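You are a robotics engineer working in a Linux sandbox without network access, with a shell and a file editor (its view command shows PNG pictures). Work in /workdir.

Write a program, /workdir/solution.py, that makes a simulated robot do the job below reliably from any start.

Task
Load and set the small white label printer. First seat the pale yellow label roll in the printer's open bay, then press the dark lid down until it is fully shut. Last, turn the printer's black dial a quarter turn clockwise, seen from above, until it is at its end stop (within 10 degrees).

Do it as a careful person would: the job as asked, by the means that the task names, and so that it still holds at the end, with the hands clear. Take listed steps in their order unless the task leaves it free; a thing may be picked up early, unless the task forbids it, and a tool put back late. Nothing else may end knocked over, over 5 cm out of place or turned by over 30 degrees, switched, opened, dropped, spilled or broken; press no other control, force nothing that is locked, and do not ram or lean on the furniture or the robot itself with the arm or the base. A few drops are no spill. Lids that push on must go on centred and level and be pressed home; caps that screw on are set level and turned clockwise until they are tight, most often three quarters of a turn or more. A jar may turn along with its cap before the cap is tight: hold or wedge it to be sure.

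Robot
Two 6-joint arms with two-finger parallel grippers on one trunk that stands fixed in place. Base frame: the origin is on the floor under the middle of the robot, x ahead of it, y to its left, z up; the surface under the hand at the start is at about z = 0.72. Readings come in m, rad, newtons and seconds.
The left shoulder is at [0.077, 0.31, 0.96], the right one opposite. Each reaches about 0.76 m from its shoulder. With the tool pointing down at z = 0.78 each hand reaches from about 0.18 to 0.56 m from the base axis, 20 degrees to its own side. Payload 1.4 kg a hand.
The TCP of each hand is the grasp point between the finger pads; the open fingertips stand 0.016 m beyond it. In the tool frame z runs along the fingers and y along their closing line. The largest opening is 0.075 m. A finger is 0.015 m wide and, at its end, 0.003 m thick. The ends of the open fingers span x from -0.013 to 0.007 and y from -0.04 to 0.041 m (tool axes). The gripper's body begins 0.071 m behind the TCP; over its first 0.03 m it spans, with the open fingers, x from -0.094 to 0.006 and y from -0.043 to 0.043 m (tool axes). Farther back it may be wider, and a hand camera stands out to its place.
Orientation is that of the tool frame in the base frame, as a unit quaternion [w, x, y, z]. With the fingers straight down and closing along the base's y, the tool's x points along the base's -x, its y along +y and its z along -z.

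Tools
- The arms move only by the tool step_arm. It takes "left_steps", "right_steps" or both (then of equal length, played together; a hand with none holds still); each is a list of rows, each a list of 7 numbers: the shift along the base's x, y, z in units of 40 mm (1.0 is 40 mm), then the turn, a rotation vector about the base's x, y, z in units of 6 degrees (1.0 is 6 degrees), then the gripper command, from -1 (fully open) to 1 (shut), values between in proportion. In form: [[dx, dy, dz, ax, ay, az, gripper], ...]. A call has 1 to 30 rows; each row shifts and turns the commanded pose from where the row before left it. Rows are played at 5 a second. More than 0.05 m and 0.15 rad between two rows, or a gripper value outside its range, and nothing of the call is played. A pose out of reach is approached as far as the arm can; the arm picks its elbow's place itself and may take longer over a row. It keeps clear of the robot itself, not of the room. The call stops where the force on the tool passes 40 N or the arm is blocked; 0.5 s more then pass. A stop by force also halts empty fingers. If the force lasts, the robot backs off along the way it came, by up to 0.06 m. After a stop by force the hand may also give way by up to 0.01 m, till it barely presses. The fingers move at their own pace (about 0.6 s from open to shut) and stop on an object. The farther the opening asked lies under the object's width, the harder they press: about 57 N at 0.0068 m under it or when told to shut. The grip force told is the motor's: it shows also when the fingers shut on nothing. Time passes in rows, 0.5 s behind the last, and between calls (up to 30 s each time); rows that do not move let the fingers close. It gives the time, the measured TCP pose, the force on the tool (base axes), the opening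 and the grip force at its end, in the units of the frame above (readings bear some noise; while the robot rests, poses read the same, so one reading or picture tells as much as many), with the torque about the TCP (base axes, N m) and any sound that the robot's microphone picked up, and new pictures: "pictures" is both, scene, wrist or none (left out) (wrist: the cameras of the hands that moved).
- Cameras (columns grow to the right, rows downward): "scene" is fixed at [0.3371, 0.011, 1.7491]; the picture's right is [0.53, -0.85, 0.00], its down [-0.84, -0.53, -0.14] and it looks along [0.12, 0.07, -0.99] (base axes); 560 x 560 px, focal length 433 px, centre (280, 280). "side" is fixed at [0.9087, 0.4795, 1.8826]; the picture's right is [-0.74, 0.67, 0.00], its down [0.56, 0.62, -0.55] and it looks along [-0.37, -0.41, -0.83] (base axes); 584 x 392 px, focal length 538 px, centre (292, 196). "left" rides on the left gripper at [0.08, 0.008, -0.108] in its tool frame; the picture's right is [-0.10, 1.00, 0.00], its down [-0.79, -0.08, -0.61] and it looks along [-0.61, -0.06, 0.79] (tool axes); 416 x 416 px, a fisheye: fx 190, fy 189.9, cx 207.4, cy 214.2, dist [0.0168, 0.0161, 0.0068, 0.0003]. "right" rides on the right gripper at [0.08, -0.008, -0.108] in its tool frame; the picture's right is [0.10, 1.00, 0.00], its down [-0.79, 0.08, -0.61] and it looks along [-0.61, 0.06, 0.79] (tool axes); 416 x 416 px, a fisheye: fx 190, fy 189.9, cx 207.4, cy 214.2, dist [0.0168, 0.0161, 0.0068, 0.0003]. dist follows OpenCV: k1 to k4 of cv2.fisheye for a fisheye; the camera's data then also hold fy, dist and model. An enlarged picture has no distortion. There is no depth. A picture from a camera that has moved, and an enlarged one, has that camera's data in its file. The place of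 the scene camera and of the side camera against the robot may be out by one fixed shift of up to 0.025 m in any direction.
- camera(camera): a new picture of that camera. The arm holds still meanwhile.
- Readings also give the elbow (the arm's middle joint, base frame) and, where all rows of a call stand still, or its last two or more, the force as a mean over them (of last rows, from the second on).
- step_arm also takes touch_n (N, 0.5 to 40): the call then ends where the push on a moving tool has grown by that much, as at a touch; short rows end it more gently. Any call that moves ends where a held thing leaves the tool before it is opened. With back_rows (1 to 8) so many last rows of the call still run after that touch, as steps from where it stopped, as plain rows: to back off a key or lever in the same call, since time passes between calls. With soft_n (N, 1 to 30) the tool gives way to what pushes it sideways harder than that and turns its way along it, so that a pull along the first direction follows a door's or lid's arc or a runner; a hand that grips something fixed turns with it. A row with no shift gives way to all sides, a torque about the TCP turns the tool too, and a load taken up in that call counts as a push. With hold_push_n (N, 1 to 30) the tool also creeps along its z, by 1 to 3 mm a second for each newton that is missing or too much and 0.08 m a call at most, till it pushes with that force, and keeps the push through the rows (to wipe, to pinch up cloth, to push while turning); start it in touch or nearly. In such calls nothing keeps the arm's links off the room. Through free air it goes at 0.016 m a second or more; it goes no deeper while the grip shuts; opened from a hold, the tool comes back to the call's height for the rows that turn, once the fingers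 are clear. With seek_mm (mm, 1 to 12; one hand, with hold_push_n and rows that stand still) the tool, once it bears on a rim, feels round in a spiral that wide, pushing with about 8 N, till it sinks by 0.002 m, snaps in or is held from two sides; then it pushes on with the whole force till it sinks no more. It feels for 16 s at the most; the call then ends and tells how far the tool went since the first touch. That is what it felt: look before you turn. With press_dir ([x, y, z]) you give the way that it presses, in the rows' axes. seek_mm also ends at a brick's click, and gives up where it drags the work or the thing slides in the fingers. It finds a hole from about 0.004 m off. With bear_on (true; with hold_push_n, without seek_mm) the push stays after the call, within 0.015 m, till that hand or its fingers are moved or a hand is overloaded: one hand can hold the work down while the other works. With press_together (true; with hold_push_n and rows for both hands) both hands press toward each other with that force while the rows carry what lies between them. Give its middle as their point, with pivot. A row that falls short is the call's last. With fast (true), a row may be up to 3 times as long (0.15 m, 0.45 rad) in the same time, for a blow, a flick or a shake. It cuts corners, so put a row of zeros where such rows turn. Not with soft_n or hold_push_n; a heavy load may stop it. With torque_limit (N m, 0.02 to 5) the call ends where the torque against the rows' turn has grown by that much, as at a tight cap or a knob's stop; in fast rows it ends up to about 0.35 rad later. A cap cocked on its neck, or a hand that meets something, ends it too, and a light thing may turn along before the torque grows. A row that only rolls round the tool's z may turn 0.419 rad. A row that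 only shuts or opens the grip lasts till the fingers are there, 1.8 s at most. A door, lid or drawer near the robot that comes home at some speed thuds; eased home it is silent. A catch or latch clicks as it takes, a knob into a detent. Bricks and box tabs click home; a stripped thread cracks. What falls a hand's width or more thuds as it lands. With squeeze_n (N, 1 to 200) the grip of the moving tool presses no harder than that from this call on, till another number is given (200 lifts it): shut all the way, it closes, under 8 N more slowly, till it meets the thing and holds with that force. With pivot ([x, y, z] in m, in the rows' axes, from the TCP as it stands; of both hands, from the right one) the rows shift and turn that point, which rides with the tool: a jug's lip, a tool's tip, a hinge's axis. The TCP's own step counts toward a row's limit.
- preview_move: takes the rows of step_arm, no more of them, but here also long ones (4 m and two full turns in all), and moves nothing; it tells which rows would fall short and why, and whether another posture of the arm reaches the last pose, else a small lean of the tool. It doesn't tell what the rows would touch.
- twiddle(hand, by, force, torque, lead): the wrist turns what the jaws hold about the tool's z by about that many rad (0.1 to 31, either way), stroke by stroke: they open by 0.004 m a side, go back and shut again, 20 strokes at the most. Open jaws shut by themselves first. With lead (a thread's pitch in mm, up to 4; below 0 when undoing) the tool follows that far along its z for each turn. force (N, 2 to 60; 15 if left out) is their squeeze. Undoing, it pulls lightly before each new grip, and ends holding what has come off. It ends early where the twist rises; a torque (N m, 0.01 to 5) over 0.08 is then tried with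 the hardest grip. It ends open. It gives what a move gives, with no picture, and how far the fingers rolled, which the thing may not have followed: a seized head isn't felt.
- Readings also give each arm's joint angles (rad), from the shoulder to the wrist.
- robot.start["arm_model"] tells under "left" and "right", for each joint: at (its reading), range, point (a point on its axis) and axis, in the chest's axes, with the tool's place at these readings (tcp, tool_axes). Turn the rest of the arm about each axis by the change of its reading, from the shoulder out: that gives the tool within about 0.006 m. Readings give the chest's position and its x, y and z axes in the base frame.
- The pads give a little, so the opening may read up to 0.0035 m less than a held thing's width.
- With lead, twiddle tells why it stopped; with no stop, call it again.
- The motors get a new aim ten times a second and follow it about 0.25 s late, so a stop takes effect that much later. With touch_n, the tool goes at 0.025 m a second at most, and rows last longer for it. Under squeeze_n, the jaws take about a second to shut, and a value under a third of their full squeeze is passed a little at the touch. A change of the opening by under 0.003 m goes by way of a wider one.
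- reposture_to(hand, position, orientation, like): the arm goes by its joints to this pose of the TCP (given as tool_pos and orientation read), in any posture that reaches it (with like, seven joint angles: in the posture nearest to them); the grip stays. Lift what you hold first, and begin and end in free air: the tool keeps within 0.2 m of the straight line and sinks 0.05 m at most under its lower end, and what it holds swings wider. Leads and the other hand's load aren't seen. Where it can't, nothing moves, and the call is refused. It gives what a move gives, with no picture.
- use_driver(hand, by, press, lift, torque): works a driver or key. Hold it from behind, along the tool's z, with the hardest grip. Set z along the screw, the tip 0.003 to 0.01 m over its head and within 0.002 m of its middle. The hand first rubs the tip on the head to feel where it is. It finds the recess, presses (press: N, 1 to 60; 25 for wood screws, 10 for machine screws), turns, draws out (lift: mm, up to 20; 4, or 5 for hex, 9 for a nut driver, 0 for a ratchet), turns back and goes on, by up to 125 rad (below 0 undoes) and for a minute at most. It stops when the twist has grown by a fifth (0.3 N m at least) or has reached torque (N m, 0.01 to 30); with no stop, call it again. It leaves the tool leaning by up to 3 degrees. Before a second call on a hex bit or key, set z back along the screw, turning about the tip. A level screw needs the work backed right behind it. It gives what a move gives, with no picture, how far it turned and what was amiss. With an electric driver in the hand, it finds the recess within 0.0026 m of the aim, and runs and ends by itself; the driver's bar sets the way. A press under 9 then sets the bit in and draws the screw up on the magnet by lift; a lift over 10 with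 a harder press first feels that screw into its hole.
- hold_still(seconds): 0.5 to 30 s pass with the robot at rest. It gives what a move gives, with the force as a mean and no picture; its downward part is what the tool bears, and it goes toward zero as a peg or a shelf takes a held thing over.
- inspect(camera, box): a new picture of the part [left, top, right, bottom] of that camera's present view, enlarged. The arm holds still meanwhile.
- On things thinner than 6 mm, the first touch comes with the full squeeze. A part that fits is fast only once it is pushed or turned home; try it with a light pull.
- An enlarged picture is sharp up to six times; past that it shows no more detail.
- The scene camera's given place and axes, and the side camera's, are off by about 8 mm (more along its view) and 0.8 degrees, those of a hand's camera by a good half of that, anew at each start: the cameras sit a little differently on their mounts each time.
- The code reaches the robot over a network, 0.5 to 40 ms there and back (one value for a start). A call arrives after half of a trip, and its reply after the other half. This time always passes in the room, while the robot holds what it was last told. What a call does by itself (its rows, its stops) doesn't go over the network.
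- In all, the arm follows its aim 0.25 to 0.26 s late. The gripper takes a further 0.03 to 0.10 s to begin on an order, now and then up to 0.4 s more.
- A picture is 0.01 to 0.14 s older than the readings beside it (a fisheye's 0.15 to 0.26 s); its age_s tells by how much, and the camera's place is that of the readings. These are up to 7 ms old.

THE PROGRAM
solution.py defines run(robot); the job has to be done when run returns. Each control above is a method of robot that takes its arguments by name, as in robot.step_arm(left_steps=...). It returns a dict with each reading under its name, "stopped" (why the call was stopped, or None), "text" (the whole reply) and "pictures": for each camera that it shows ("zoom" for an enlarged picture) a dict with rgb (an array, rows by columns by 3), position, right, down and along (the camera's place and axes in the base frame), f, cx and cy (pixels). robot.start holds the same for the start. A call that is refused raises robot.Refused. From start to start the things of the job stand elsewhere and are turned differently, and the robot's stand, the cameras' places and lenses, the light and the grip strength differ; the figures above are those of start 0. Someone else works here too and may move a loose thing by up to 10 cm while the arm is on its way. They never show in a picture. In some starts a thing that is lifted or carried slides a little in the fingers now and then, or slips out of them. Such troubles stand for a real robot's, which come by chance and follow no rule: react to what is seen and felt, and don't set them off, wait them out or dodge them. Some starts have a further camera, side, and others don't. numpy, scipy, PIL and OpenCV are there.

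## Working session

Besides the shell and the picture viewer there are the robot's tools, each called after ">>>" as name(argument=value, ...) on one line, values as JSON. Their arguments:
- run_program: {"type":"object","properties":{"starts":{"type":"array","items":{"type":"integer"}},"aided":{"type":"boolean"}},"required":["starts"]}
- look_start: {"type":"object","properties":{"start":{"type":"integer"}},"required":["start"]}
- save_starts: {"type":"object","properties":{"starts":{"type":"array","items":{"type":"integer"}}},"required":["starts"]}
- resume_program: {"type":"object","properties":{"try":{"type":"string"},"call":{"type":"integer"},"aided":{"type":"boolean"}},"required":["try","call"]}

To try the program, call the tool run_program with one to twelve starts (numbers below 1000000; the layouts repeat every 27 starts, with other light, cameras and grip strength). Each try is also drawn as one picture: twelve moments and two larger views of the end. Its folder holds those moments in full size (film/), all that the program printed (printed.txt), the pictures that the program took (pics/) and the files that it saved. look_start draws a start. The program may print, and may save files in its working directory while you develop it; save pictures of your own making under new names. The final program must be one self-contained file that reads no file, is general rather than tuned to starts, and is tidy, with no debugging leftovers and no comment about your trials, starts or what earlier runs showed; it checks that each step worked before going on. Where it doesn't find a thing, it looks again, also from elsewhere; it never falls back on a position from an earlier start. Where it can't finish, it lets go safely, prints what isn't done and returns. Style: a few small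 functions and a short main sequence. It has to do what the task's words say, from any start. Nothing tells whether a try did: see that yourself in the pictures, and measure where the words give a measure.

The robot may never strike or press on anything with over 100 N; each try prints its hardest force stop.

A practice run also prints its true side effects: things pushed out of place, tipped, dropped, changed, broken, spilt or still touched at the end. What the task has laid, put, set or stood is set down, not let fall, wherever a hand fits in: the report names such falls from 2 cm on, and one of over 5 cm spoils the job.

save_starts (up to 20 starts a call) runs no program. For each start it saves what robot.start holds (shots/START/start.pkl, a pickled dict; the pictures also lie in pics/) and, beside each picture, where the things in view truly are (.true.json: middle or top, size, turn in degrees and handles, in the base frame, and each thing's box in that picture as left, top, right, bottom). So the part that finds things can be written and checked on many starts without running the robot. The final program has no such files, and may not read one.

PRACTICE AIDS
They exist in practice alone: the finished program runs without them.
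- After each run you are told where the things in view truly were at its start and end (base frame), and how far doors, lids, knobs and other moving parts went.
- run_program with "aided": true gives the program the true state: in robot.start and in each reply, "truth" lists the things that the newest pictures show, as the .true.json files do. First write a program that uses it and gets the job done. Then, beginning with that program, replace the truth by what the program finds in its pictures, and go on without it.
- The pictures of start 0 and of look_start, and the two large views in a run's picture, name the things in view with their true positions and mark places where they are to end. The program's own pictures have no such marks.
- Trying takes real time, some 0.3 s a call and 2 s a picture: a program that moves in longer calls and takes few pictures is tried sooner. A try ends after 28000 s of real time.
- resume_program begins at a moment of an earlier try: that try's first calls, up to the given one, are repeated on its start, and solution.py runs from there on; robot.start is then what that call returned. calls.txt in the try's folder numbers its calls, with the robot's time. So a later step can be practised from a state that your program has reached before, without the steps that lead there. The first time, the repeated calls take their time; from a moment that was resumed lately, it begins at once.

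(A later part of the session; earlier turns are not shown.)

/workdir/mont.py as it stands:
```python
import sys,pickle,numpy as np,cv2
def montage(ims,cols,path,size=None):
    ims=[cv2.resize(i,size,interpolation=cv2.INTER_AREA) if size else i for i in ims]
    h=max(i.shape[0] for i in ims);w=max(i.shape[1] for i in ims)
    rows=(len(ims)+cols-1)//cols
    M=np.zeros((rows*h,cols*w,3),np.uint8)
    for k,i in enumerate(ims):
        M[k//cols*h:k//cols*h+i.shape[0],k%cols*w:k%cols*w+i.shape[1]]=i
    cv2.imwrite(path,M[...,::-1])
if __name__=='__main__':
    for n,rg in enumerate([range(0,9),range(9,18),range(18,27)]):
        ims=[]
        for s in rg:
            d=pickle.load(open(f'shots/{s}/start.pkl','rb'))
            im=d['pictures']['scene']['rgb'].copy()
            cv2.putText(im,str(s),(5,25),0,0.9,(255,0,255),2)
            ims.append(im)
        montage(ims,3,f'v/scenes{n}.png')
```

```bash
cd /workdir && ls && cat core.py
```

```text
a.txt
ba.py
clear.py
core.py
dev.py
devtail.py
exp1.py
exp2.py
exp3.py
fingerpar.pkl
fm.py
hand.py
kin.py
mont.py
pics
runs
shots
solution.py
start0
t1.py
t2.py
t3.py
t4.py
t5.py
t6.py
t7.py
t8.py
t8b.py
t9.py
tab.py
v
vis.py
"""Seat the label roll in the printer's bay, shut the lid and turn the dial to its end stop."""
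import itertools

import cv2
import numpy as np
from scipy.ndimage import map_coordinates
from scipy.spatial.transform import Rotation

COUNTER_Z = 0.72
WORK_CENTRE, WORK_HALF = (0.52, 0.0), (0.34, 0.5)

# Printer frame: origin under its middle, x to its right, y toward the hinge, z up.
DECK_Z, RIM_Z = 0.0495, 0.078
BAY, BAY_HALF = np.array([0.0, 0.0365, 0.012]), np.array([0.06, 0.045])
HINGE = np.array([0.0, 0.087, 0.082])
LID_LENGTH, LID_OPEN = 0.1015, 105.0
DIAL = np.array([-0.025, -0.0537, DECK_Z])
DISC_TOP, RIDGE_TOP, DIAL_STOP = 0.0065, 0.0208, 60.0
ROLL_RADIUS, ROLL_HEIGHT = 0.026, 0.045

# Tool frame: a finger's sections (z, x of its back edge, thickness) and its outline as the hand's camera sees it.
MAX_OPEN = 0.075
FINGERTIP = np.array([0.002, 0.0, 0.016])
FINGER = np.array([(0.016, -0.002, 0.003), (0.005, -0.013, 0.0055), (-0.0065, -0.026, 0.007), (-0.028, -0.05, 0.015),
                   (-0.045, -0.07, 0.023), (-0.052, -0.094, 0.025), (-0.07, -0.094, 0.027)])
FINGER_OUTLINE = 0.001 * np.array([(5, 23.7, -48), (5, 14.5, -26.5), (5, 6.7, -6.5), (5, 5.5, 3), (5, 2.7, 17.2),
                                   (2, 0.4, 17.2), (-7, -1.2, 6), (-19, -0.4, -6.5), (-45, 2.2, -29)])

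WHITE, BLACK, SLATE, BLUE = (215, 212, 203), (38, 37, 35), (58, 57, 66), (85, 145, 190)
YELLOW, CORE, WOOD = (234, 225, 159), (55, 52, 42), (180, 150, 100)
SIDE_LIGHT = np.array([0.62, 0.55, 0.44])


class Trouble(Exception):
    """A step did not go as it should."""


# ---------------------------------------------------------------- geometry

def frame(pos=(0, 0, 0), **turns):
    """A 4x4 pose from a position and turns in degrees about moving axes, in the order given."""
    pose = np.eye(4)
    if turns:
        pose[:3, :3] = Rotation.from_euler(''.join(turns).upper(), [list(turns.values())], degrees=True).as_matrix()[0]
    pose[:3, 3] = pos
    return pose


def tool_frame(pos, heading, tilt, lean=0):
    """The tool pointing down, its tip swung by tilt toward the heading and by lean to the left of that."""
    return frame(pos, z=heading, x=lean, y=180 - tilt)


def shifted(pose, shift):
    return frame(shift) @ pose


def raised(pose, height):
    return shifted(pose, (0, 0, height))


def apply(pose, points):
    return np.asarray(points) @ pose[:3, :3].T + pose[:3, 3]


def nudge(pose, twist, centre):
    """The pose shifted by twist[:3] and turned by twist[3:] about its own point centre."""
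    out = pose.copy()
    out[:3, :3] = Rotation.from_rotvec(twist[3:]).as_matrix() @ pose[:3, :3]
    out[:3, 3] = apply(pose, centre) + twist[:3] - out[:3, :3] @ centre
    return out


def between(start, end):
    """The shift and the rotation vector that lead from one pose to another."""
    return np.r_[end[:3, 3] - start[:3, 3], Rotation.from_matrix(end[:3, :3] @ start[:3, :3].T).as_rotvec()]


def unit(v):
    return v / (np.linalg.norm(v, axis=-1, keepdims=True) + 1e-12)


def bearing(v):
    return np.degrees(np.arctan2(v[1], v[0]))


def wrap(angle):
    return (angle + 180) % 360 - 180


def grid(centre, half, step):
    xs, ys = (np.arange(c - h, c + h + 1e-9, step) for c, h in zip(centre, np.broadcast_to(half, 2)))
    return np.array([(x, y, centre[2]) for x in xs for y in ys])


def tones(rgb):
    """Brightness, blueness and greenness; exposure and colour cast only offset them."""
    r, g, b = np.moveaxis(np.log(np.asarray(rgb, np.float32) + 12), -1, 0)
    return np.stack([(r + g + b) / 3, 2 * (b - g), 5 * (g - r)], -1)


def along_lines(lines, step):
    """Points about a step apart on straight lines given by their ends, and the lines' directions there."""
    span = lines[:, 1] - lines[:, 0]
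    counts = np.maximum(1, np.rint(np.linalg.norm(span, axis=1) / step)).astype(int)
    which = np.repeat(np.arange(len(lines)), counts)
    part = np.concatenate([(np.arange(n) + 0.5) / n for n in counts])
    return lines[which, 0] + part[:, None] * span[which], unit(span)[which]


class Prism:
    """A convex outline between two heights, placed by a pose; share weighs it in comparisons of colour."""

    def __init__(self, outline, heights, colour, pose=None, share=1.0):
        pose = frame() if pose is None else pose
        self.colour, self.share = np.array(colour, float), share
        self.foot, self.top = (apply(pose, [(*p, z) for p in outline]) for z in heights)
        up = pose[:3, 2]
        self.normals = np.vstack([unit(np.cross(np.roll(self.foot, -1, 0) - self.foot, up)), up, -up])
        self.offsets = np.sum(self.normals * np.vstack([self.foot, self.top[0], self.foot[0]]), 1)

    def distance(self, points):
        beyond = self.normals @ points.T - self.offsets[:, None]
        side, end = beyond[:-2].max(0), beyond[-2:].max(0)
        return np.where((side > 0) & (end > 0), np.hypot(side, end), np.maximum(side, end))

    def hides(self, points, eye):
        """Which points lie behind this solid, seen from the eye."""
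        rate = self.normals @ (eye - points).T + 1e-12
        cross = (self.offsets[:, None] - 3e-4 - self.normals @ points.T) / rate
        return np.where(rate < 0, cross, 0).max(0) < np.where(rate > 0, cross, 1).min(0)

    def edges(self, eye):
        """The ends of the edges that can show from the eye; a round side shows only its silhouette."""
        facing = (self.normals @ eye > self.offsets)[:-2]
        upright = (facing != np.roll(facing, 1)) | (len(facing) == 4)
        rings = [np.stack([ring, np.roll(ring, -1, 0)], 1) for ring in (self.foot, self.top)]
        return np.vstack(rings + [np.stack([self.foot, self.top], 1)[upright]])

    def surface(self, density, rng):
        """Points spread over the faces, with their normals and their colours in light from above."""
        foot, top = self.foot, self.top
        foot_on, top_on = np.roll(foot, -1, 0), np.roll(top, -1, 0)
        triangles = np.vstack([np.stack(np.broadcast_arrays(*corners), 1) for corners in (
            (foot, foot_on, top), (top_on, top, foot_on), (top, top_on, top.mean(0)), (foot_on, foot, foot.mean(0)))])
        normals = np.cross(triangles[:, 1] - triangles[:, 0], triangles[:, 2] - triangles[:, 0])
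        area, count = np.cumsum(np.linalg.norm(normals, axis=1)), int(density * self.share) + 1
        pick = np.searchsorted(area, (np.arange(count) + 0.5) / count * area[-1])
        points = np.einsum('ij,ijk->ik', rng.dirichlet(np.ones(3), count), triangles[pick])
        normals = unit(normals[pick])
        return points, normals, self.colour * (SIDE_LIGHT + (1 - SIDE_LIGHT) * np.clip(normals[:, 2:], 0, 1))


def box(x, y, z, colour, pose=None, share=1.0):
    return Prism([(x[0], y[0]), (x[1], y[0]), (x[1], y[1]), (x[0], y[1])], z, colour, pose, share)


def cylinder(radius, z, colour, pose=None, share=1.0):
    angle = np.linspace(0, 2 * np.pi, 32, endpoint=False)
    return Prism(radius * np.c_[np.cos(angle), np.sin(angle)], z, colour, pose, share)


# ---------------------------------------------------------------- models of the things

class Model:
    """A thing's solids and the patch of ground around it."""

    def __init__(self, solids, ground=None, step=0.003):
        self.solids, self.ground, self.step, self.samples = solids, ground, step, {}
        self.centre = np.mean([np.vstack([s.foot, s.top]).mean(0) for s in solids], 0)

    def clearance(self, points):
        return min(s.distance(points).min() for s in self.solids)

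    def visible(self, points, eye):
        return ~np.any([s.hides(points, eye) for s in self.solids], 0)

    def patches(self, eye, density):
        """Visible surface points and the tones expected there."""
        if density not in self.samples:
            rng = np.random.default_rng(0)
            parts = [s.surface(density, rng) for s in [*self.solids, self.ground] if s]
            self.samples[density] = [np.vstack(column) for column in zip(*parts)]
        points, normals, colours = self.samples[density]
        keep = np.flatnonzero(np.sum(unit(eye - points) * normals, 1) > 0.15)
        keep = keep[self.visible(points[keep], eye)]
        return points[keep], tones(colours[keep])

    def contours(self, eye):
        """Visible points on the edges, and the edges' directions."""
        points, tangents = along_lines(np.vstack([s.edges(eye) for s in self.solids]), self.step)
        keep = self.visible(points, eye)
        return points[keep], tangents[keep]


class Fingers:
    """The dark outline of the two open fingers against whatever lies behind them."""
    centre = np.zeros(3)

    def __init__(self, opening):
        line = FINGER_OUTLINE + (0, opening / 2, 0)
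        lines = [np.stack([one[:-1], one[1:]], 1) for one in (line, line[::-1] * (1, -1, 1))]
        self.points, self.tangents = along_lines(np.vstack(lines), 0.002)

    def contours(self, eye):
        return self.points, self.tangents

    def patches(self, eye, density):
        out = unit(np.cross(self.tangents, eye - self.points))
        points = np.vstack([self.points + gap * out for gap in (-0.0012, 0.0012, 0.003)])
        return points, tones(np.repeat([BLACK, (150, 145, 135), (150, 145, 135)], len(out), 0))


def lid_frame(angle):
    return frame(HINGE, x=-angle)


def printer_model(lid):
    wide, deep, high = (-0.065, 0.065), (-0.0085, 0.0815), (0, RIM_Z)
    return Model([box(wide, (-0.0865, -0.0135), (0, DECK_Z), WHITE, share=5),
                  box(wide, (-0.0135, -0.0085), high, WHITE), box(wide, (0.0815, 0.0865), high, WHITE),
                  box((-0.065, -0.06), deep, high, WHITE), box((0.06, 0.065), deep, high, WHITE),
                  box((-0.06, 0.06), deep, (0, BAY[2]), WHITE, share=2),
                  box((0.0238, 0.0532), (-0.066, -0.0468), (DECK_Z, 0.0603), BLUE, share=1.2),
                  cylinder(0.0145, (0, DISC_TOP), BLACK, frame(DIAL), 1.2),
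                  box((-0.016, 0.016), (-0.099, -0.09), (0.0025, 0.016), SLATE, lid_frame(lid), 0.1),
                  box(wide, (-LID_LENGTH, 0), (-0.0025, 0.0025), SLATE, lid_frame(lid), 3)],
                 box((-0.095, 0.095), (-0.12, 0.07), (-0.001, 0), WOOD, share=5))


def dial_model():
    """The dial on its deck, its white mark pointing along y."""
    return Model([cylinder(0.0145, (0, DISC_TOP), BLACK, share=4),
                  box((-0.0032, 0.0032), (-0.0132, 0.0132), (DISC_TOP, RIDGE_TOP), (55, 54, 52), share=6),
                  box((-0.0012, 0.0012), (0.0035, 0.0126), (RIDGE_TOP, RIDGE_TOP + 1e-4), WHITE, share=0.8)],
                 cylinder(0.024, (-0.001, 0), (170, 168, 160), share=10), step=0.001)


def roll_model(ground=WOOD, lying=False):
    """The roll about its middle, standing or lying along its x, on a ground of that colour or in the air."""
    half, pose = ROLL_HEIGHT / 2, frame(y=90 * lying)
    ends = [cylinder(0.0076, z, CORE, pose, 0.5) for z in ((half, half + 4e-4), (-half - 4e-4, -half))]
    below = ROLL_RADIUS if lying else half
    return Model([cylinder(ROLL_RADIUS, (-half, half), YELLOW, pose, 7), *ends],
                 ground and cylinder(0.052, (-below - 0.001, -below), ground, share=5), step=0.002)


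def hand_parts(opening):
    """Points on the two fingers, the gripper's body and its camera, in the tool frame."""
    heights = np.arange(0.016, -0.071, -0.004)
    back, thick = (np.interp(-heights, -FINGER[:, 0], FINGER[:, k]) for k in (1, 2))
    finger = np.array([(x, opening / 2 + y, z) for z, b, t in zip(heights, back, thick)
                       for x in np.linspace(b, 0.007, 4) for y in (0, t)])
    body = np.array(list(itertools.product(np.linspace(-0.094, 0.006, 5), np.linspace(-0.055, 0.055, 5), (-0.068, -0.1))))
    cube = apply(frame((0.092, 0, -0.124), y=-37.5), list(itertools.product((-0.012, 0.012), (-0.02, 0, 0.02), (-0.012, 0.012))))
    stalk = np.linspace((0, 0, -0.119), (0.08, 0, -0.119), 9)
    return [finger, finger * (1, -1, 1), body, np.vstack([cube, stalk])]


# ---------------------------------------------------------------- fitting models to pictures

def camera_pose(picture):
    pose = frame(picture['position'])
    pose[:3, :3] = Rotation.from_matrix(np.column_stack([picture[k] for k in ('right', 'down', 'along')])).as_matrix()
    return pose


class View:
    """A picture, the pose of its camera and a mask of the part that shows the room."""

    def __init__(self, picture, pose):
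        self.camera, self.pose = picture, pose
        self.rgb = np.asarray(picture['rgb'], np.float32)
        self.tones = tones(cv2.GaussianBlur(self.rgb, (0, 0), 0.8))
        self.open = np.zeros(self.rgb.shape[:2], np.uint8)
        self.open[3:-3, 3:-3] = 1
        if 'dist' in picture:
            rows, cols = np.indices(self.open.shape)
            self.open[np.hypot(cols - picture['cx'], rows - picture['cy']) > 1.14 * picture['f']] = 0

    def project(self, points):
        """Pixel indices (column, row) of points in the base frame."""
        cam = self.camera
        x, y, z = self.pose[:3, :3].T @ (points.reshape(-1, 3) - self.pose[:3, 3]).T
        if 'dist' in cam:
            off = np.sqrt(x * x + y * y) + 1e-12
            theta = np.arctan2(off, z)
            scale = theta * np.polyval([*cam['dist'][::-1], 1], theta ** 2) / off
        else:
            scale = 1 / np.maximum(z, 1e-3)
        pixels = x * scale * cam['f'] + cam['cx'], y * scale * cam.get('fy', cam['f']) + cam['cy']
        return np.stack(pixels, -1).reshape(*points.shape[:-1], 2) - 0.5

    def index(self, pixels):
        height, width = self.open.shape
        cols, rows = (np.clip(pixels[..., k] + 0.5, 0, n - 1).astype(np.int32) for k, n in enumerate((width, height)))
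        return rows * width + cols

    def shows(self, points):
        return self.open.take(self.index(self.project(points))) > 0

    def cover(self, points):
        """Leave out of every comparison what lies behind the convex body around these points."""
        hull = cv2.convexHull(np.clip(self.project(points), -3000, 3000).astype(np.int32))
        cv2.fillConvexPoly(self.open, hull, 0)
        cv2.polylines(self.open, [hull], True, 0, 5)

    def sample(self, pixels):
        at = [pixels[..., 1], pixels[..., 0]]
        return np.stack([map_coordinates(self.rgb[..., k], at, order=1, mode='nearest') for k in range(3)], -1)

    def eye_in(self, pose):
        return apply(np.linalg.inv(pose), self.pose[:3, 3])

    def box_around(self, point, radius):
        """The box of pixels around a ball, for an enlarged picture."""
        pixels = self.project(point + radius * np.vstack([self.pose[:3, :2].T, -self.pose[:3, :2].T]))
        corners = np.clip([pixels.min(0), pixels.max(0) + 1], 0, self.open.shape[::-1])
        return [int(v) for v in corners.ravel()]


def likeness(view, points, expected):
    """Agreement (up to 1) of seen and expected tones, for each of several placings of the points."""
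    index = view.index(view.project(points))
    shown = view.open.take(index).astype(np.float32)
    seen = view.tones.reshape(-1, 3).take(index, 0) * shown[..., None]
    count = shown.sum(1) + 1e-6
    seen_sum, expected_sum = np.ones(len(expected), np.float32) @ seen, shown @ expected
    seen = seen.reshape(len(seen), -1)
    both = seen @ expected.ravel() - (seen_sum * expected_sum).sum(1) / count
    power = np.einsum('ij,ij->i', seen, seen) + shown @ (expected ** 2).sum(1)
    power -= (seen_sum ** 2 + expected_sum ** 2).sum(1) / count
    return np.minimum(1, count / (0.5 * len(expected) + 1)) * 2 * both / (power + 0.01 * count)


def likeness_at(view, model, pose):
    points, expected = model.patches(view.eye_in(pose), 120)
    return likeness(view, apply(pose, points)[None], expected)[0]


def scan(view, model, spots, headings, count):
    """The best few poses among the spots and headings, no two at the same place."""
    spots = spots[view.shows(spots)]
    cells = np.floor(spots[:, :2] / 0.2) @ (1, 1000)
    found = []
    for cell, heading in itertools.product(np.unique(cells), headings):
        group = spots[cells == cell]
        pose = frame(group.mean(0), z=heading)
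        points, expected = model.patches(view.eye_in(pose), 16)
        scores = likeness(view, points @ pose[:3, :3].T + group[:, None], expected)
        found += [(scores[i], group[i], heading) for i in np.argsort(-scores)[:10]]
    poses = []
    for _, spot, heading in sorted(found, key=lambda f: -f[0]):
        if len(poses) < count and all(np.linalg.norm(spot - p[:3, 3]) > 0.03 for p in poses):
            poses.append(frame(spot, z=heading))
    return poses


def search(view, model, pose, spread):
    """The pose near the given one whose colours agree best with the picture, by a cross-entropy search."""
    rng = np.random.default_rng(0)
    mean, cov = np.zeros(6), np.diag(np.square(spread) + 1e-12)
    for step in range(10):
        if step % 4 == 0:
            points, expected = model.patches(view.eye_in(nudge(pose, mean, model.centre)), 50)
            points = (points - model.centre) @ pose[:3, :3].T
        twists = rng.multivariate_normal(mean, cov, 1200 if step == 0 else 300)
        turned = points @ Rotation.from_rotvec(twists[:, 3:]).as_matrix().transpose(0, 2, 1)
        scores = likeness(view, turned + (apply(pose, model.centre) + twists[:, :3])[:, None], expected)
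        scores -= 0.002 * np.sum((twists / (np.asarray(spread) + 1e-5)) ** 2, 1)
        best = twists[np.argsort(-scores)[:25]]
        mean, cov = best.mean(0), 0.3 * cov + 0.9 * np.cov(best.T)
    return nudge(pose, mean, model.centre)


def edge_offsets(view, points, tangents, reach):
    """For each contour point: its pixel, its normal, the way to the picture's edge and the trust in that (0 to 1)."""
    pixels = view.project(points)
    along = unit(view.project(points + 1e-4 * tangents) - pixels)
    normals = along[:, ::-1] * (1, -1)
    steps = np.arange(-reach - 1, reach + 1.01, 0.5)
    line = pixels[:, None] + steps[:, None] * normals[:, None]
    profile = np.sqrt(5 + np.mean([view.sample(line + k * along[:, None]) for k in (-1.5, 0, 1.5)], 0))
    slope = np.linalg.norm(profile[:, 2:] - profile[:, :-2], axis=2)
    before, here, after, steps = slope[:, :-2], slope[:, 1:-1], slope[:, 2:], steps[2:-2]
    peaks = here * ((here >= before) & (here > after))
    at = np.arange(len(points)), np.argmax(peaks * np.exp(-0.5 * (steps / (0.6 * reach)) ** 2), 1)
    fraction = (after[at] - before[at]) / (np.abs(2 * here[at] - before[at] - after[at]) + 1e-6)
    trust = np.where(view.open.take(view.index(line)).all(1), np.minimum(peaks[at] / 1.2, 1), np.nan)
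    return pixels, normals, steps[at[1]] + 0.25 * np.clip(fraction, -1, 1), trust


def align(view, model, pose, guess, spread):
    """The pose that puts the model's edges on the picture's, and the share of its edges that then match."""
    stiffness = (np.asarray(spread) + 1e-6) ** -2
    for reach in (8, 6, 5, 4, 3, 3, 2, 2):
        points, tangents = model.contours(view.eye_in(pose))
        pixels, normals, offset, trust = edge_offsets(view, apply(pose, points), tangents @ pose[:3, :3].T, reach)
        moved = [view.project(apply(nudge(pose, 1e-5 * e, model.centre), points)) for e in np.eye(6)]
        slope = np.stack([np.sum((m - pixels) * normals, 1) / 1e-5 for m in moved], 1)
        strayed = between(guess @ frame(model.centre), pose @ frame(model.centre))
        step = np.zeros(6)
        for _ in range(8):
            weight = 0.3 * np.nan_to_num(trust) / (1 + ((offset - slope @ step) / (0.35 * reach)) ** 2) ** 2
            step = np.linalg.solve((slope.T * weight) @ slope + np.diag(stiffness),
                                   (slope.T * weight) @ offset - stiffness * strayed)
        pose = nudge(pose, step, model.centre)
    matched = (np.abs(offset - slope @ step) < 1.2) & (trust > 0.2)
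    return pose, matched.sum() / max(np.isfinite(trust).sum(), 0.3 * len(points), 1)


def fit(view, model, guess, spread):
    """The model's pose near the guess, and how well its edges and colours match the picture (up to 1)."""
    fits = [align(view, model, start, guess, spread) for start in (guess, search(view, model, guess, spread))]
    return max(((pose, edges * likeness_at(view, model, pose)) for pose, edges in fits), key=lambda f: f[1])


def find(view, model, spots, headings, spread, count=4):
    """The best fit of the model among the spots and headings."""
    fits = [fit(view, model, pose, spread) for pose in scan(view, model, spots, headings, count)]
    return max(fits, key=lambda f: f[1], default=(None, 0.0))
```

```bash
cd /workdir && cat hand.py && cat exp1.py
```

```text
# ---------------------------------------------------------------- the arms

WRIST, WRIST_LINK, SHOULDER_OUT, ARM_SPAN = (-0.044, 0, -0.166), 0.074, 0.02, 0.516
ROW_UNITS = np.repeat([0.04, np.radians(6)], 3)
MOST_LAG = np.array([0.02, 0.02, 0.045, 0.09, 0.09, 0.09])


class Hand:
    """One arm, its readings corrected by what its camera has seen."""

    def __init__(self, robot, side):
        self.robot, self.side, self.reading = robot, side, robot.start
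        self.base = np.add(robot.start['chest position'], (*robot.start['arm_model'][side]['point'][0][:2], 0))
        self.offset, self.skew, self.lag = np.zeros(3), frame(), np.zeros(6)
        self.aim, self.opening = self.read_pose(), MAX_OPEN
        picture = robot.start['pictures'][side]
        fingers, _ = fit(View(picture, camera_pose(picture)), Fingers(self.width), self.aim, [0.004] * 6)
        self.mount = np.linalg.inv(fingers) @ camera_pose(picture)

    def read(self, name):
        return np.asarray(self.reading[f'{self.side}_{name}'])

    def read_pose(self):
        pose = frame(self.read('tool_pos'))
        pose[:3, :3] = Rotation.from_quat(np.roll(self.read('orientation'), -1)).as_matrix()
        return pose

    @property
    def width(self):
        return float(self.read('gripper_width'))

    @property
    def pose(self):
        return shifted(self.read_pose(), self.offset) @ self.skew

    def correct(self, true):
        """Take this as the tool's true pose."""
        read = self.read_pose()
        self.offset = (true - read)[:3, 3]
        self.skew[:3, :3] = read[:3, :3].T @ true[:3, :3]

    def as_read(self, pose):
        return shifted(pose, -self.offset) @ self.skew.T

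    def radial(self, point):
        return bearing(point - self.base)

    def slack(self, pose):
        """How much farther the arm could stretch with its tool at this pose."""
        pose = self.as_read(pose)
        wrist = apply(pose, WRIST) - self.base
        out = unit(wrist * (1, 1, 0))
        link = -unit(out * (out @ pose[:3, 2]) + (0, 0, pose[2, 2]))
        return ARM_SPAN - np.linalg.norm(wrist + WRIST_LINK * link - SHOULDER_OUT * out)

    def first_in_reach(self, poses, spare):
        """The first of the poses that leaves the arm so much to spare, or else the nearest."""
        return max(poses, key=lambda pose: min(self.slack(pose), spare))

    def reaching(self, point, heading, tilt, spare=0.03):
        """The tool at the point, tilted as much more as the arm needs to get there."""
        return self.first_in_reach([tool_frame(point, heading, more) for more in np.arange(tilt, 65)], spare)

    def drive(self, aims, pace=0.03, rest=2, **options):
        """Lead the commanded pose through the aims in straight lines; False if the arm ended short."""
        rows, grip = [], 1 - 2 * self.opening / MAX_OPEN
        for aim in aims:
            step = between(self.aim, aim)
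            count = int(max(np.linalg.norm(step[:3]) / pace, np.linalg.norm(step[3:]) / 0.1)) + 1
            rows += [[*(step / count / ROW_UNITS).tolist(), grip]] * count
            self.aim = aim
        rows += [[0] * 6 + [grip]] * rest
        for first in range(0, len(rows), 30):
            self.reading = self.robot.step_arm(**{f'{self.side}_steps': rows[first:first + 30]}, **options)
            if self.reading['stopped'] or 'out of reach' in self.reading['text']:
                self.aim, self.lag = self.read_pose(), np.zeros(6)
                return False
        return True

    def travel(self, *goals, **options):
        self.lag = np.zeros(6)
        return self.drive([self.as_read(goal) for goal in goals], **options)

    def step(self, goal, **options):
        """A short move that allows for the lag found so far."""
        return self.drive([nudge(self.as_read(goal), self.lag, np.zeros(3))], **options)

    def settle(self, goal, within=0.002, tries=5):
        """Go to the pose, leading the soft joints by as much as they lag."""
        for _ in range(tries):
            self.step(goal)
            missing = between(self.pose, goal)
            if np.abs(missing * (1, 1, 1, 0.1, 0.1, 0.1)).max() < within:
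                return True
            self.lag = np.clip(self.lag + 0.8 * missing, -MOST_LAG, MOST_LAG)
        return False

    def swing_up(self, height):
        """Rise by the shoulder alone, so that the friction of the other joints cannot bend the path."""
        arm = apply(self.aim, WRIST) - self.base
        turn = np.cross(arm, (0, 0, 1)) * height / np.sum(arm[:2] ** 2)
        shoulder = apply(np.linalg.inv(self.aim), self.base)
        return self.drive([nudge(self.aim, np.r_[0, 0, 0, turn], shoulder)], pace=0.015)

    def grip(self, opening, **options):
        self.opening = opening
        self.drive([], rest=6, **options)

    def view(self):
        """A new picture, less the part that the fingers hide."""
        view = View(self.robot.camera(camera=self.side)['pictures'][self.side], self.pose @ self.mount)
        for finger in hand_parts(self.width)[:2]:
            view.cover(apply(self.pose, finger))
        return view


def survey(robot):
    picture = robot.start['pictures']['scene']
    view = View(picture, camera_pose(picture))
    printer, q1 = find(view, printer_model(LID_OPEN), grid((*WORK_CENTRE, COUNTER_Z), WORK_HALF, 0.016), range(0, 360, 20), [.01]*5+[.15], 3)
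    roll, q2 = find(view, roll_model(), grid((*WORK_CENTRE, COUNTER_Z + ROLL_HEIGHT / 2), WORK_HALF, 0.006), [0], [.005]*3+[0]*3)
    return frame((*printer[:2, 3], COUNTER_Z), z=bearing(printer[:, 0])), frame((*roll[:2, 3], COUNTER_Z + ROLL_HEIGHT / 2))


def sight_printer(hand, printer, lid=LID_OPEN, spread=0.015, view=None):
    seen, quality = fit(view or hand.view(), printer_model(lid), printer, [spread] * 3 + [0.05] * 3)
    true = printer @ np.linalg.inv(seen) @ hand.pose
    slide = (hand.read_pose() - true)[:3, 3] * (1, 1, 0)
    hand.correct(shifted(true, slide))
    print('  printer', round(quality, 2), np.round(shifted(printer, slide)[:3, 3], 4), 'dz %.4f' % hand.offset[2], 'skew', np.round(np.degrees(Rotation.from_matrix(hand.skew[:3, :3]).as_rotvec()), 1))
    return shifted(printer, slide)


def sight_roll(hand, roll, reach):
    view = hand.view()
    seen, q = find(view, roll_model(), grid(roll[:3, 3], reach, 0.005), [0], [0.008] * 3 + [0.02] * 2 + [0], 2)
    print('  roll', round(q, 2), np.round(seen[:3, 3], 4))
    return frame(seen[:3, 3])


def on_roll(roll, heading, tilt, bite=0.018):
    return tool_frame(roll + (0, 0, ROLL_HEIGHT / 2 - bite + 0.007 / np.sin(np.radians(tilt))), heading, tilt)


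def seat_plan(hand, printer):
    model, points, best = printer_model(LID_OPEN), np.vstack(hand_parts(0.056)), (-1,)
    for tilt, turn, back in itertools.product(range(26, 56, 2), (-5, 0, 5), (0, 0.003, 0.006, 0.009)):
        local = on_roll(BAY + (0, back, ROLL_HEIGHT / 2), 90 + turn, tilt)
        room = min(model.clearance(np.vstack([apply(raised(local, h), points) for h in (0, 0.04)])), BAY_HALF[1] - ROLL_RADIUS - back, hand.slack(printer @ local) / 2)
        best = max(best, (room, tilt, turn, back))
    return best


def truth(robot, tag, cam='scene'):
    r = robot.camera(camera=cam)
    print('   TRUE', tag, [(t['name'][-5:], t['now']) if 'now' in t else (t['name'][-5:], t.get('centre'), t.get('yaw'), t.get('tilt')) for t in r.get('truth', [])
          if t['name'] in ('label roll', 'price label printer', 'label roll lid', 'price dial')])


def dial_angle(hand, printer):
    view = hand.view()
    centre = apply(printer, DIAL)
    heading = bearing(printer[:, 0])
    seen, q = find(view, dial_model(), grid(centre, 0.003, 0.001), heading - np.arange(-65, 70, 5), [0.002] * 3 + [0, 0, 0.08], 1)
    angle = wrap(heading - bearing(seen[:, 0]))
    print('  dial q %.2f angle %.1f' % (q, angle), np.round((seen[:3, 3] - centre) * 1000, 1))
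    return angle


def run(robot):
    left, right = Hand(robot, 'left'), Hand(robot, 'right')
    printer, roll = survey(robot)
    print(printer[:3, 3], roll[:3, 3])
    look = left.reaching(apply(printer, BAY + (0, -0.1, 0.16)), bearing(printer[:, 1]), 30, 0.05)
    left.travel(look)
    moved = printer
    printer = sight_printer(left, printer, spread=0.025)
    roll = shifted(roll, (printer - moved)[:3, 3])
    room, tilt, turn, back = seat_plan(left, printer)
    print('plan', room, tilt, turn, back)
    for height, reach in ((0.14, 0.11), (0.07, 0.11)):
        heading = left.radial(roll[:3, 3])
        left.travel(left.reaching(roll[:3, 3] + (0, 0, height), heading, tilt))
        roll = sight_roll(left, roll, reach)
    left.settle(on_roll(roll[:3, 3], heading, tilt))
    roll = sight_roll(left, roll, 0.01)
    left.grip(0)
    if left.width < 0.04:
        return
    held = np.linalg.inv(left.pose) @ roll
    left.swing_up(0.05)
    seat = on_roll(BAY + (0, back, ROLL_HEIGHT / 2), 90 + turn, tilt)
    ok = left.travel(raised(on_roll(roll[:3, 3], heading, tilt), 0.13), printer @ shifted(seat, (0, -0.05, 0.115)))
    view = left.view()
    truth(robot, 'held')
    if not ok or left.width < 0.04:
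        left.travel(tool_frame((0.25, 0.33, 1.02), 0, 0))
        truth(robot, 'lost')
        return
    seen, q = fit(view, roll_model(None), left.pose @ held, [0.004] * 3 + [0.05] * 2 + [0])
    print('held', q, np.round(held[:3, 3], 4), np.round((np.linalg.inv(left.pose) @ seen)[:3, 3], 4), np.round(held[:3, 2], 2), np.round((np.linalg.inv(left.pose) @ seen)[:3, 2], 2))
    held = np.linalg.inv(left.pose) @ seen
    view.cover(apply(seen, np.vstack([roll_model().solids[0].foot, roll_model().solids[0].top])))
    printer = sight_printer(left, printer, view=view)
    seat = shifted(seat, BAY + (0, back, ROLL_HEIGHT / 2) - apply(seat, held[:3, 3]))
    for height in (0.095, 0.045, 0.012):
        left.settle(printer @ raised(seat, height), 0.003)
    truth(robot, 'low')
    for k in range(1, -3, -1):
        left.step(printer @ raised(seat, 0.004 * k))
    truth(robot, 'down')
    left.grip(0.058)
    left.swing_up(0.08)
    truth(robot, 'out')
    left.travel(look, tool_frame((0.25, 0.33, 1.02), 0, 0))
    truth(robot, 'seated')
    # lid
    heading = bearing(printer[:, 1]) + 75
    right.opening = 0
    right.travel(right.reaching(apply(printer, (0.1, 0.06, 0.22)), heading, 25, 0.05))
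    printer = sight_printer(right, printer)
    def on_lid(angle, off=0.0):
        return apply(printer @ lid_frame(angle), (0.04, -0.08, 0.0025 + off))
    def at(point):
        pose = right.reaching(point + (0, 0, 0.014), heading, 25)
        return shifted(pose, point - apply(pose, FINGERTIP))
    right.travel(at(on_lid(105, 0.03) + (0, 0, 0.07)))
    right.settle(at(on_lid(105, 0.03)), 0.004)
    right.travel(*[at(on_lid(angle, 0.002)) for angle in (105, 90, 75, 60, 45, 30, 15)], pace=0.01)
    right.settle(at(on_lid(0, 0.01)), 0.004)
    right.step(at(on_lid(0, -0.012)), pace=0.006)
    right.swing_up(0.07)
    right.travel(tool_frame((0.25, -0.33, 1.02), 0, 0))
    truth(robot, 'shut')
    # dial
    def on_dial(angle, height=0.0):
        tip = apply(printer, DIAL + (0, 0, DISC_TOP + 0.003 + height))
        poses = [tool_frame(tip, bearing(printer[:, 1]) - angle, tilt, lean) for lean in sorted(range(-30, 31), key=abs)]
        return left.first_in_reach([shifted(pose, tip - apply(pose, FINGERTIP)) for pose in poses], 0.025)
    tilt = 25
    left.opening = 0.036
    left.travel(left.reaching(apply(printer, DIAL + (0, 0, 0.1)), bearing(printer[:, 1]) + 30, 25, 0.04))
    printer = sight_printer(left, printer, 0)
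    angle = dial_angle(left, printer)
    tilt = next(t for t in range(20, 60) if left.slack(tool_frame(apply(printer, DIAL + (0, 0, 0.03)), bearing(printer[:, 1]) - angle, t)) > 0.03)
    print('dial tilt', tilt)
    left.settle(on_dial(angle, 0.03), 0.004)
    printer = sight_printer(left, printer, 0)
    angle = dial_angle(left, printer)
    left.settle(on_dial(angle))
    left.view()
    left.grip(0, squeeze_n=10)
    truth(robot, 'gripped', 'left')
    for a in np.linspace(angle, DIAL_STOP + 4, 9)[1:]:
        left.step(on_dial(a))
        print('   at', round(a), np.round(between(left.pose, on_dial(a)) * (1000, 1000, 1000, 57, 57, 57), 1))
        truth(robot, 'turn', 'left')
    left.grip(0.03)
    left.swing_up(0.06)
    truth(robot, 'off', 'left')
    printer = sight_printer(left, printer, 0)
    angle = dial_angle(left, printer)
    left.travel(raised(left.pose, 0.06), tool_frame((0.25, 0.33, 1.02), 0, 0))
    truth(robot, 'end')
```

```bash
cd /workdir && cat exp3.py devtail.py fm.py; ls runs runs/010_start2
```

```text
def survey(robot):
    picture = robot.start['pictures']['scene']
    view = View(picture, camera_pose(picture))
    printer, q1 = find(view, printer_model(LID_OPEN), grid((*WORK_CENTRE, COUNTER_Z), WORK_HALF, 0.016), range(0, 360, 20), [.01]*5+[.15], 3)
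    roll, q2 = find(view, roll_model(), grid((*WORK_CENTRE, COUNTER_Z + ROLL_HEIGHT / 2), WORK_HALF, 0.006), [0], [.005]*3+[0]*3)
    return frame((*printer[:2, 3], COUNTER_Z), z=bearing(printer[:, 0])), frame((*roll[:2, 3], COUNTER_Z + ROLL_HEIGHT / 2))


def sight_printer(hand, printer, lid=LID_OPEN, spread=0.015, view=None):
    seen, quality = fit(view or hand.view(), printer_model(lid), printer, [spread] * 3 + [0.05] * 3)
    true = printer @ np.linalg.inv(seen) @ hand.pose
    slide = (hand.read_pose() - true)[:3, 3] * (1, 1, 0)
    hand.correct(shifted(true, slide))
    print('  printer', round(quality, 2), np.round(shifted(printer, slide)[:3, 3], 4), 'dz %.4f' % hand.offset[2], 'skew', np.round(np.degrees(Rotation.from_matrix(hand.skew[:3, :3]).as_rotvec()), 1))
    return shifted(printer, slide)


def sight_roll(hand, roll, reach):
    view = hand.view()
    seen, q = find(view, roll_model(), grid(roll[:3, 3], reach, 0.005), [0], [0.008] * 3 + [0.02] * 2 + [0], 2)
    print('  roll', round(q, 2), np.round(seen[:3, 3], 4))
    return frame(seen[:3, 3])


def on_roll(roll, heading, tilt, bite=0.018):
    return tool_frame(roll + (0, 0, ROLL_HEIGHT / 2 - bite + 0.007 / np.sin(np.radians(tilt))), heading, tilt)


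def seat_plan(hand, printer):
    model, points, best = printer_model(LID_OPEN), np.vstack(hand_parts(0.056)), (-1,)
    for tilt, turn, back in itertools.product(range(26, 56, 2), (-5, 0, 5), (0, 0.003, 0.006, 0.009)):
        local = on_roll(BAY + (0, back, ROLL_HEIGHT / 2), 90 + turn, tilt)
        room = min(model.clearance(np.vstack([apply(raised(local, h), points) for h in (0, 0.04)])), BAY_HALF[1] - ROLL_RADIUS - back, hand.slack(printer @ local) / 2)
        best = max(best, (room, tilt, turn, back))
    return best


def truth(robot, tag, cam='scene'):
    r = robot.camera(camera=cam)
    print('   TRUE', tag, [(t['name'][-5:], t['now']) if 'now' in t else (t['name'][-5:], t.get('centre'), t.get('yaw'), t.get('tilt')) for t in r.get('truth', [])
          if t['name'] in ('label roll', 'price label printer', 'label roll lid', 'price dial')])


def dial_angle(hand, printer):
    view = hand.view()
    centre = apply(printer, DIAL)
    heading = bearing(printer[:, 0])
    seen, q = find(view, dial_model(), grid(centre, 0.003, 0.001), heading - np.arange(-65, 70, 5), [0.002] * 3 + [0, 0, 0.08], 1)
    angle = wrap(heading - bearing(seen[:, 0]))
    print('  dial q %.2f angle %.1f' % (q, angle), np.round((seen[:3, 3] - centre) * 1000, 1))
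    return angle


def run(robot):
    left, right = Hand(robot, 'left'), Hand(robot, 'right')
    printer, roll = survey(robot)
    print(printer[:3, 3], roll[:3, 3])
    look = left.reaching(apply(printer, BAY + (0, -0.1, 0.16)), bearing(printer[:, 1]), 30, 0.05)
    left.travel(look)
    moved = printer
    printer = sight_printer(left, printer, spread=0.025)
    roll = shifted(roll, (printer - moved)[:3, 3])
    room, tilt, turn, back = seat_plan(left, printer)
    print('plan', room, tilt, turn, back)
    for height, reach in ((0.14, 0.11), (0.07, 0.11)):
        heading = left.radial(roll[:3, 3])
        left.travel(left.reaching(roll[:3, 3] + (0, 0, height), heading, tilt))
        roll = sight_roll(left, roll, reach)
    left.settle(on_roll(roll[:3, 3], heading, tilt))
    roll = sight_roll(left, roll, 0.01)
    left.grip(0)
    if left.width < 0.04:
        return
    held = np.linalg.inv(left.pose) @ roll
    if not left.swing_up(0.05):
        left.travel(tool_frame((0.25, 0.33, 1.02), 0, 0))
        return truth(robot, 'lost')
    seat = on_roll(BAY + (0, back, ROLL_HEIGHT / 2), 90 + turn, tilt)
    ok = left.travel(raised(on_roll(roll[:3, 3], heading, tilt), 0.13), printer @ shifted(seat, (0, -0.05, 0.115)))
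    view = left.view()
    truth(robot, 'held', 'left')
    if not ok or left.width < 0.04:
        left.travel(tool_frame((0.25, 0.33, 1.02), 0, 0))
        truth(robot, 'lost')
        return
    seen, q = fit(view, roll_model(None), left.pose @ held, [0.004] * 3 + [0.05] * 2 + [0])
    print('held', q, np.round(held[:3, 3], 4), np.round((np.linalg.inv(left.pose) @ seen)[:3, 3], 4), np.round(held[:3, 2], 2), np.round((np.linalg.inv(left.pose) @ seen)[:3, 2], 2))
    held = np.linalg.inv(left.pose) @ seen
    view.cover(apply(seen, np.vstack([roll_model().solids[0].foot, roll_model().solids[0].top])))
    printer = sight_printer(left, printer, view=view)
    seat = shifted(seat, BAY + (0, back, ROLL_HEIGHT / 2) - apply(seat, held[:3, 3]))
    for height in (0.095, 0.045, 0.012):
        left.settle(printer @ raised(seat, height), 0.003)
    left.view()
    for k in range(1, -3, -1):
        left.step(printer @ raised(seat, 0.004 * k))
    left.grip(0.058)
    left.swing_up(0.08)
    left.travel(look, tool_frame((0.25, 0.33, 1.02), 0, 0))
    picture = robot.camera(camera='scene')['pictures']['scene']
    view = View(picture, camera_pose(picture))
    z = robot.inspect(camera='scene', box=view.box_around(apply(moved, (0, 0.01, 0.04)), 0.14))['pictures']['zoom']
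    _pickle.dump(dict(zoom=z, printer=moved, truth=robot.camera(camera='scene').get('truth')), open('zoom.pkl', 'wb'))


# ---- development logging
import pickle as _pickle
_print, _out = print, open('log.txt', 'w')


def print(*a):
    _print(*a, file=_out, flush=True)
    if str(a[0]).startswith('Not done'):
        _print(*a)


_run, _fit, _move, _log = run, fit, Hand.drive, []


def _overlay(view, model, pose, scale=2):
    im = view.rgb.copy()
    im[view.open == 0] *= 0.7
    im = cv2.resize(im.astype(np.uint8), None, fx=scale, fy=scale, interpolation=cv2.INTER_CUBIC)
    p, _ = model.contours(view.eye_in(pose))
    for u, v in (view.project(apply(pose, p)) + .5) * scale - .5:
        if abs(u) < 5000 and abs(v) < 5000:
            cv2.circle(im, (int(round(u * 8)), int(round(v * 8))), 7, (255, 0, 255), -1, cv2.LINE_AA, 3)
    return im


def fit(view, model, guess, spread):
    pose, quality = _fit(view, model, guess, spread)
    _log.append((view, model, guess, spread, pose, quality))
    return pose, quality


def move(self, goals, **kw):
    ok = _move(self, goals, **kw)
    if VERBOSE or not ok:
        e = between(self.aim, self.read_pose()) + self.lag
        print('   mv', self.side[0], 't', self.reading['time'], np.round(self.pose[:3, 3], 4), 'err', np.round(e[:3] * 1000, 1), np.round(np.degrees(e[3:]), 1),
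              'lag', np.round(self.lag * (1000, 1000, 1000, 57, 57, 57)).astype(int), 'F', self.read('force'), 'M', self.read('torque'), 'w', self.read('gripper_width'), self.read('grasp_force'), 'slack %.3f' % self.slack(self.pose), self.reading['stopped'] or '',
              [l for l in self.reading['text'].split('\n') if not l.startswith(('left_', 'right_', 'chest', 'time', 'left joints', 'right joints', 'stopped', 'truth'))] or '')
    return ok


Hand.drive = move
VERBOSE = True


def run(robot):
    try:
        _run(robot)
    finally:
        best = {}
        for e in _log:
            key = (id(e[0]), len(getattr(e[1], 'solids', ())))
            if key not in best or e[5] > best[key][5]:
                best[key] = e
        for k, (view, model, guess, spread, pose, quality) in enumerate(best.values()):
            im = _overlay(view, model, pose)
            cv2.putText(im, '%d q%.2f' % (k, quality), (10, 40), 0, 1.2, (0, 255, 0), 2)
            cv2.imwrite('fit%02d.jpg' % k, im[..., ::-1])
        _pickle.dump([dict(camera=v.camera, cam=v.pose, open=np.packbits(v.open), n=len(getattr(m, 'solids', ())), guess=g, spread=s, pose=p, q=q) for v, m, g, s, p, q in best.values()], open('fits.pkl', 'wb'))
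import sys,glob,cv2
from mont import montage
run=sys.argv[1];sel=[int(a) for a in sys.argv[2:]]
fs=sorted(glob.glob(f'runs/{run}*/fit*.jpg'))
ims=[cv2.imread(f)[...,::-1] for k,f in enumerate(fs) if not sel or k in sel]
n=len(ims);cols=2 if n<=4 else 3 if n<=9 else 4 if n<=16 else 5
s=min(832,1800//cols)
montage(ims,cols,'v/fits.png',(s,s));print(len(fs))
runs:
003_start3
004_start3
005_start15
005_start3
006_start0
007_start0
008_start0
009_start0
009_start4
010_start1
010_start13
010_start15
010_start2
010_start5
010_start6
010_start7
010_start9

runs/010_start2:
calls.txt
film
film.png
fit00.jpg
fit01.jpg
fit02.jpg
fit03.jpg
fit04.jpg
fit05.jpg
fit06.jpg
fit07.jpg
fits.pkl
log.txt
pics
printed.txt
solution.py
```

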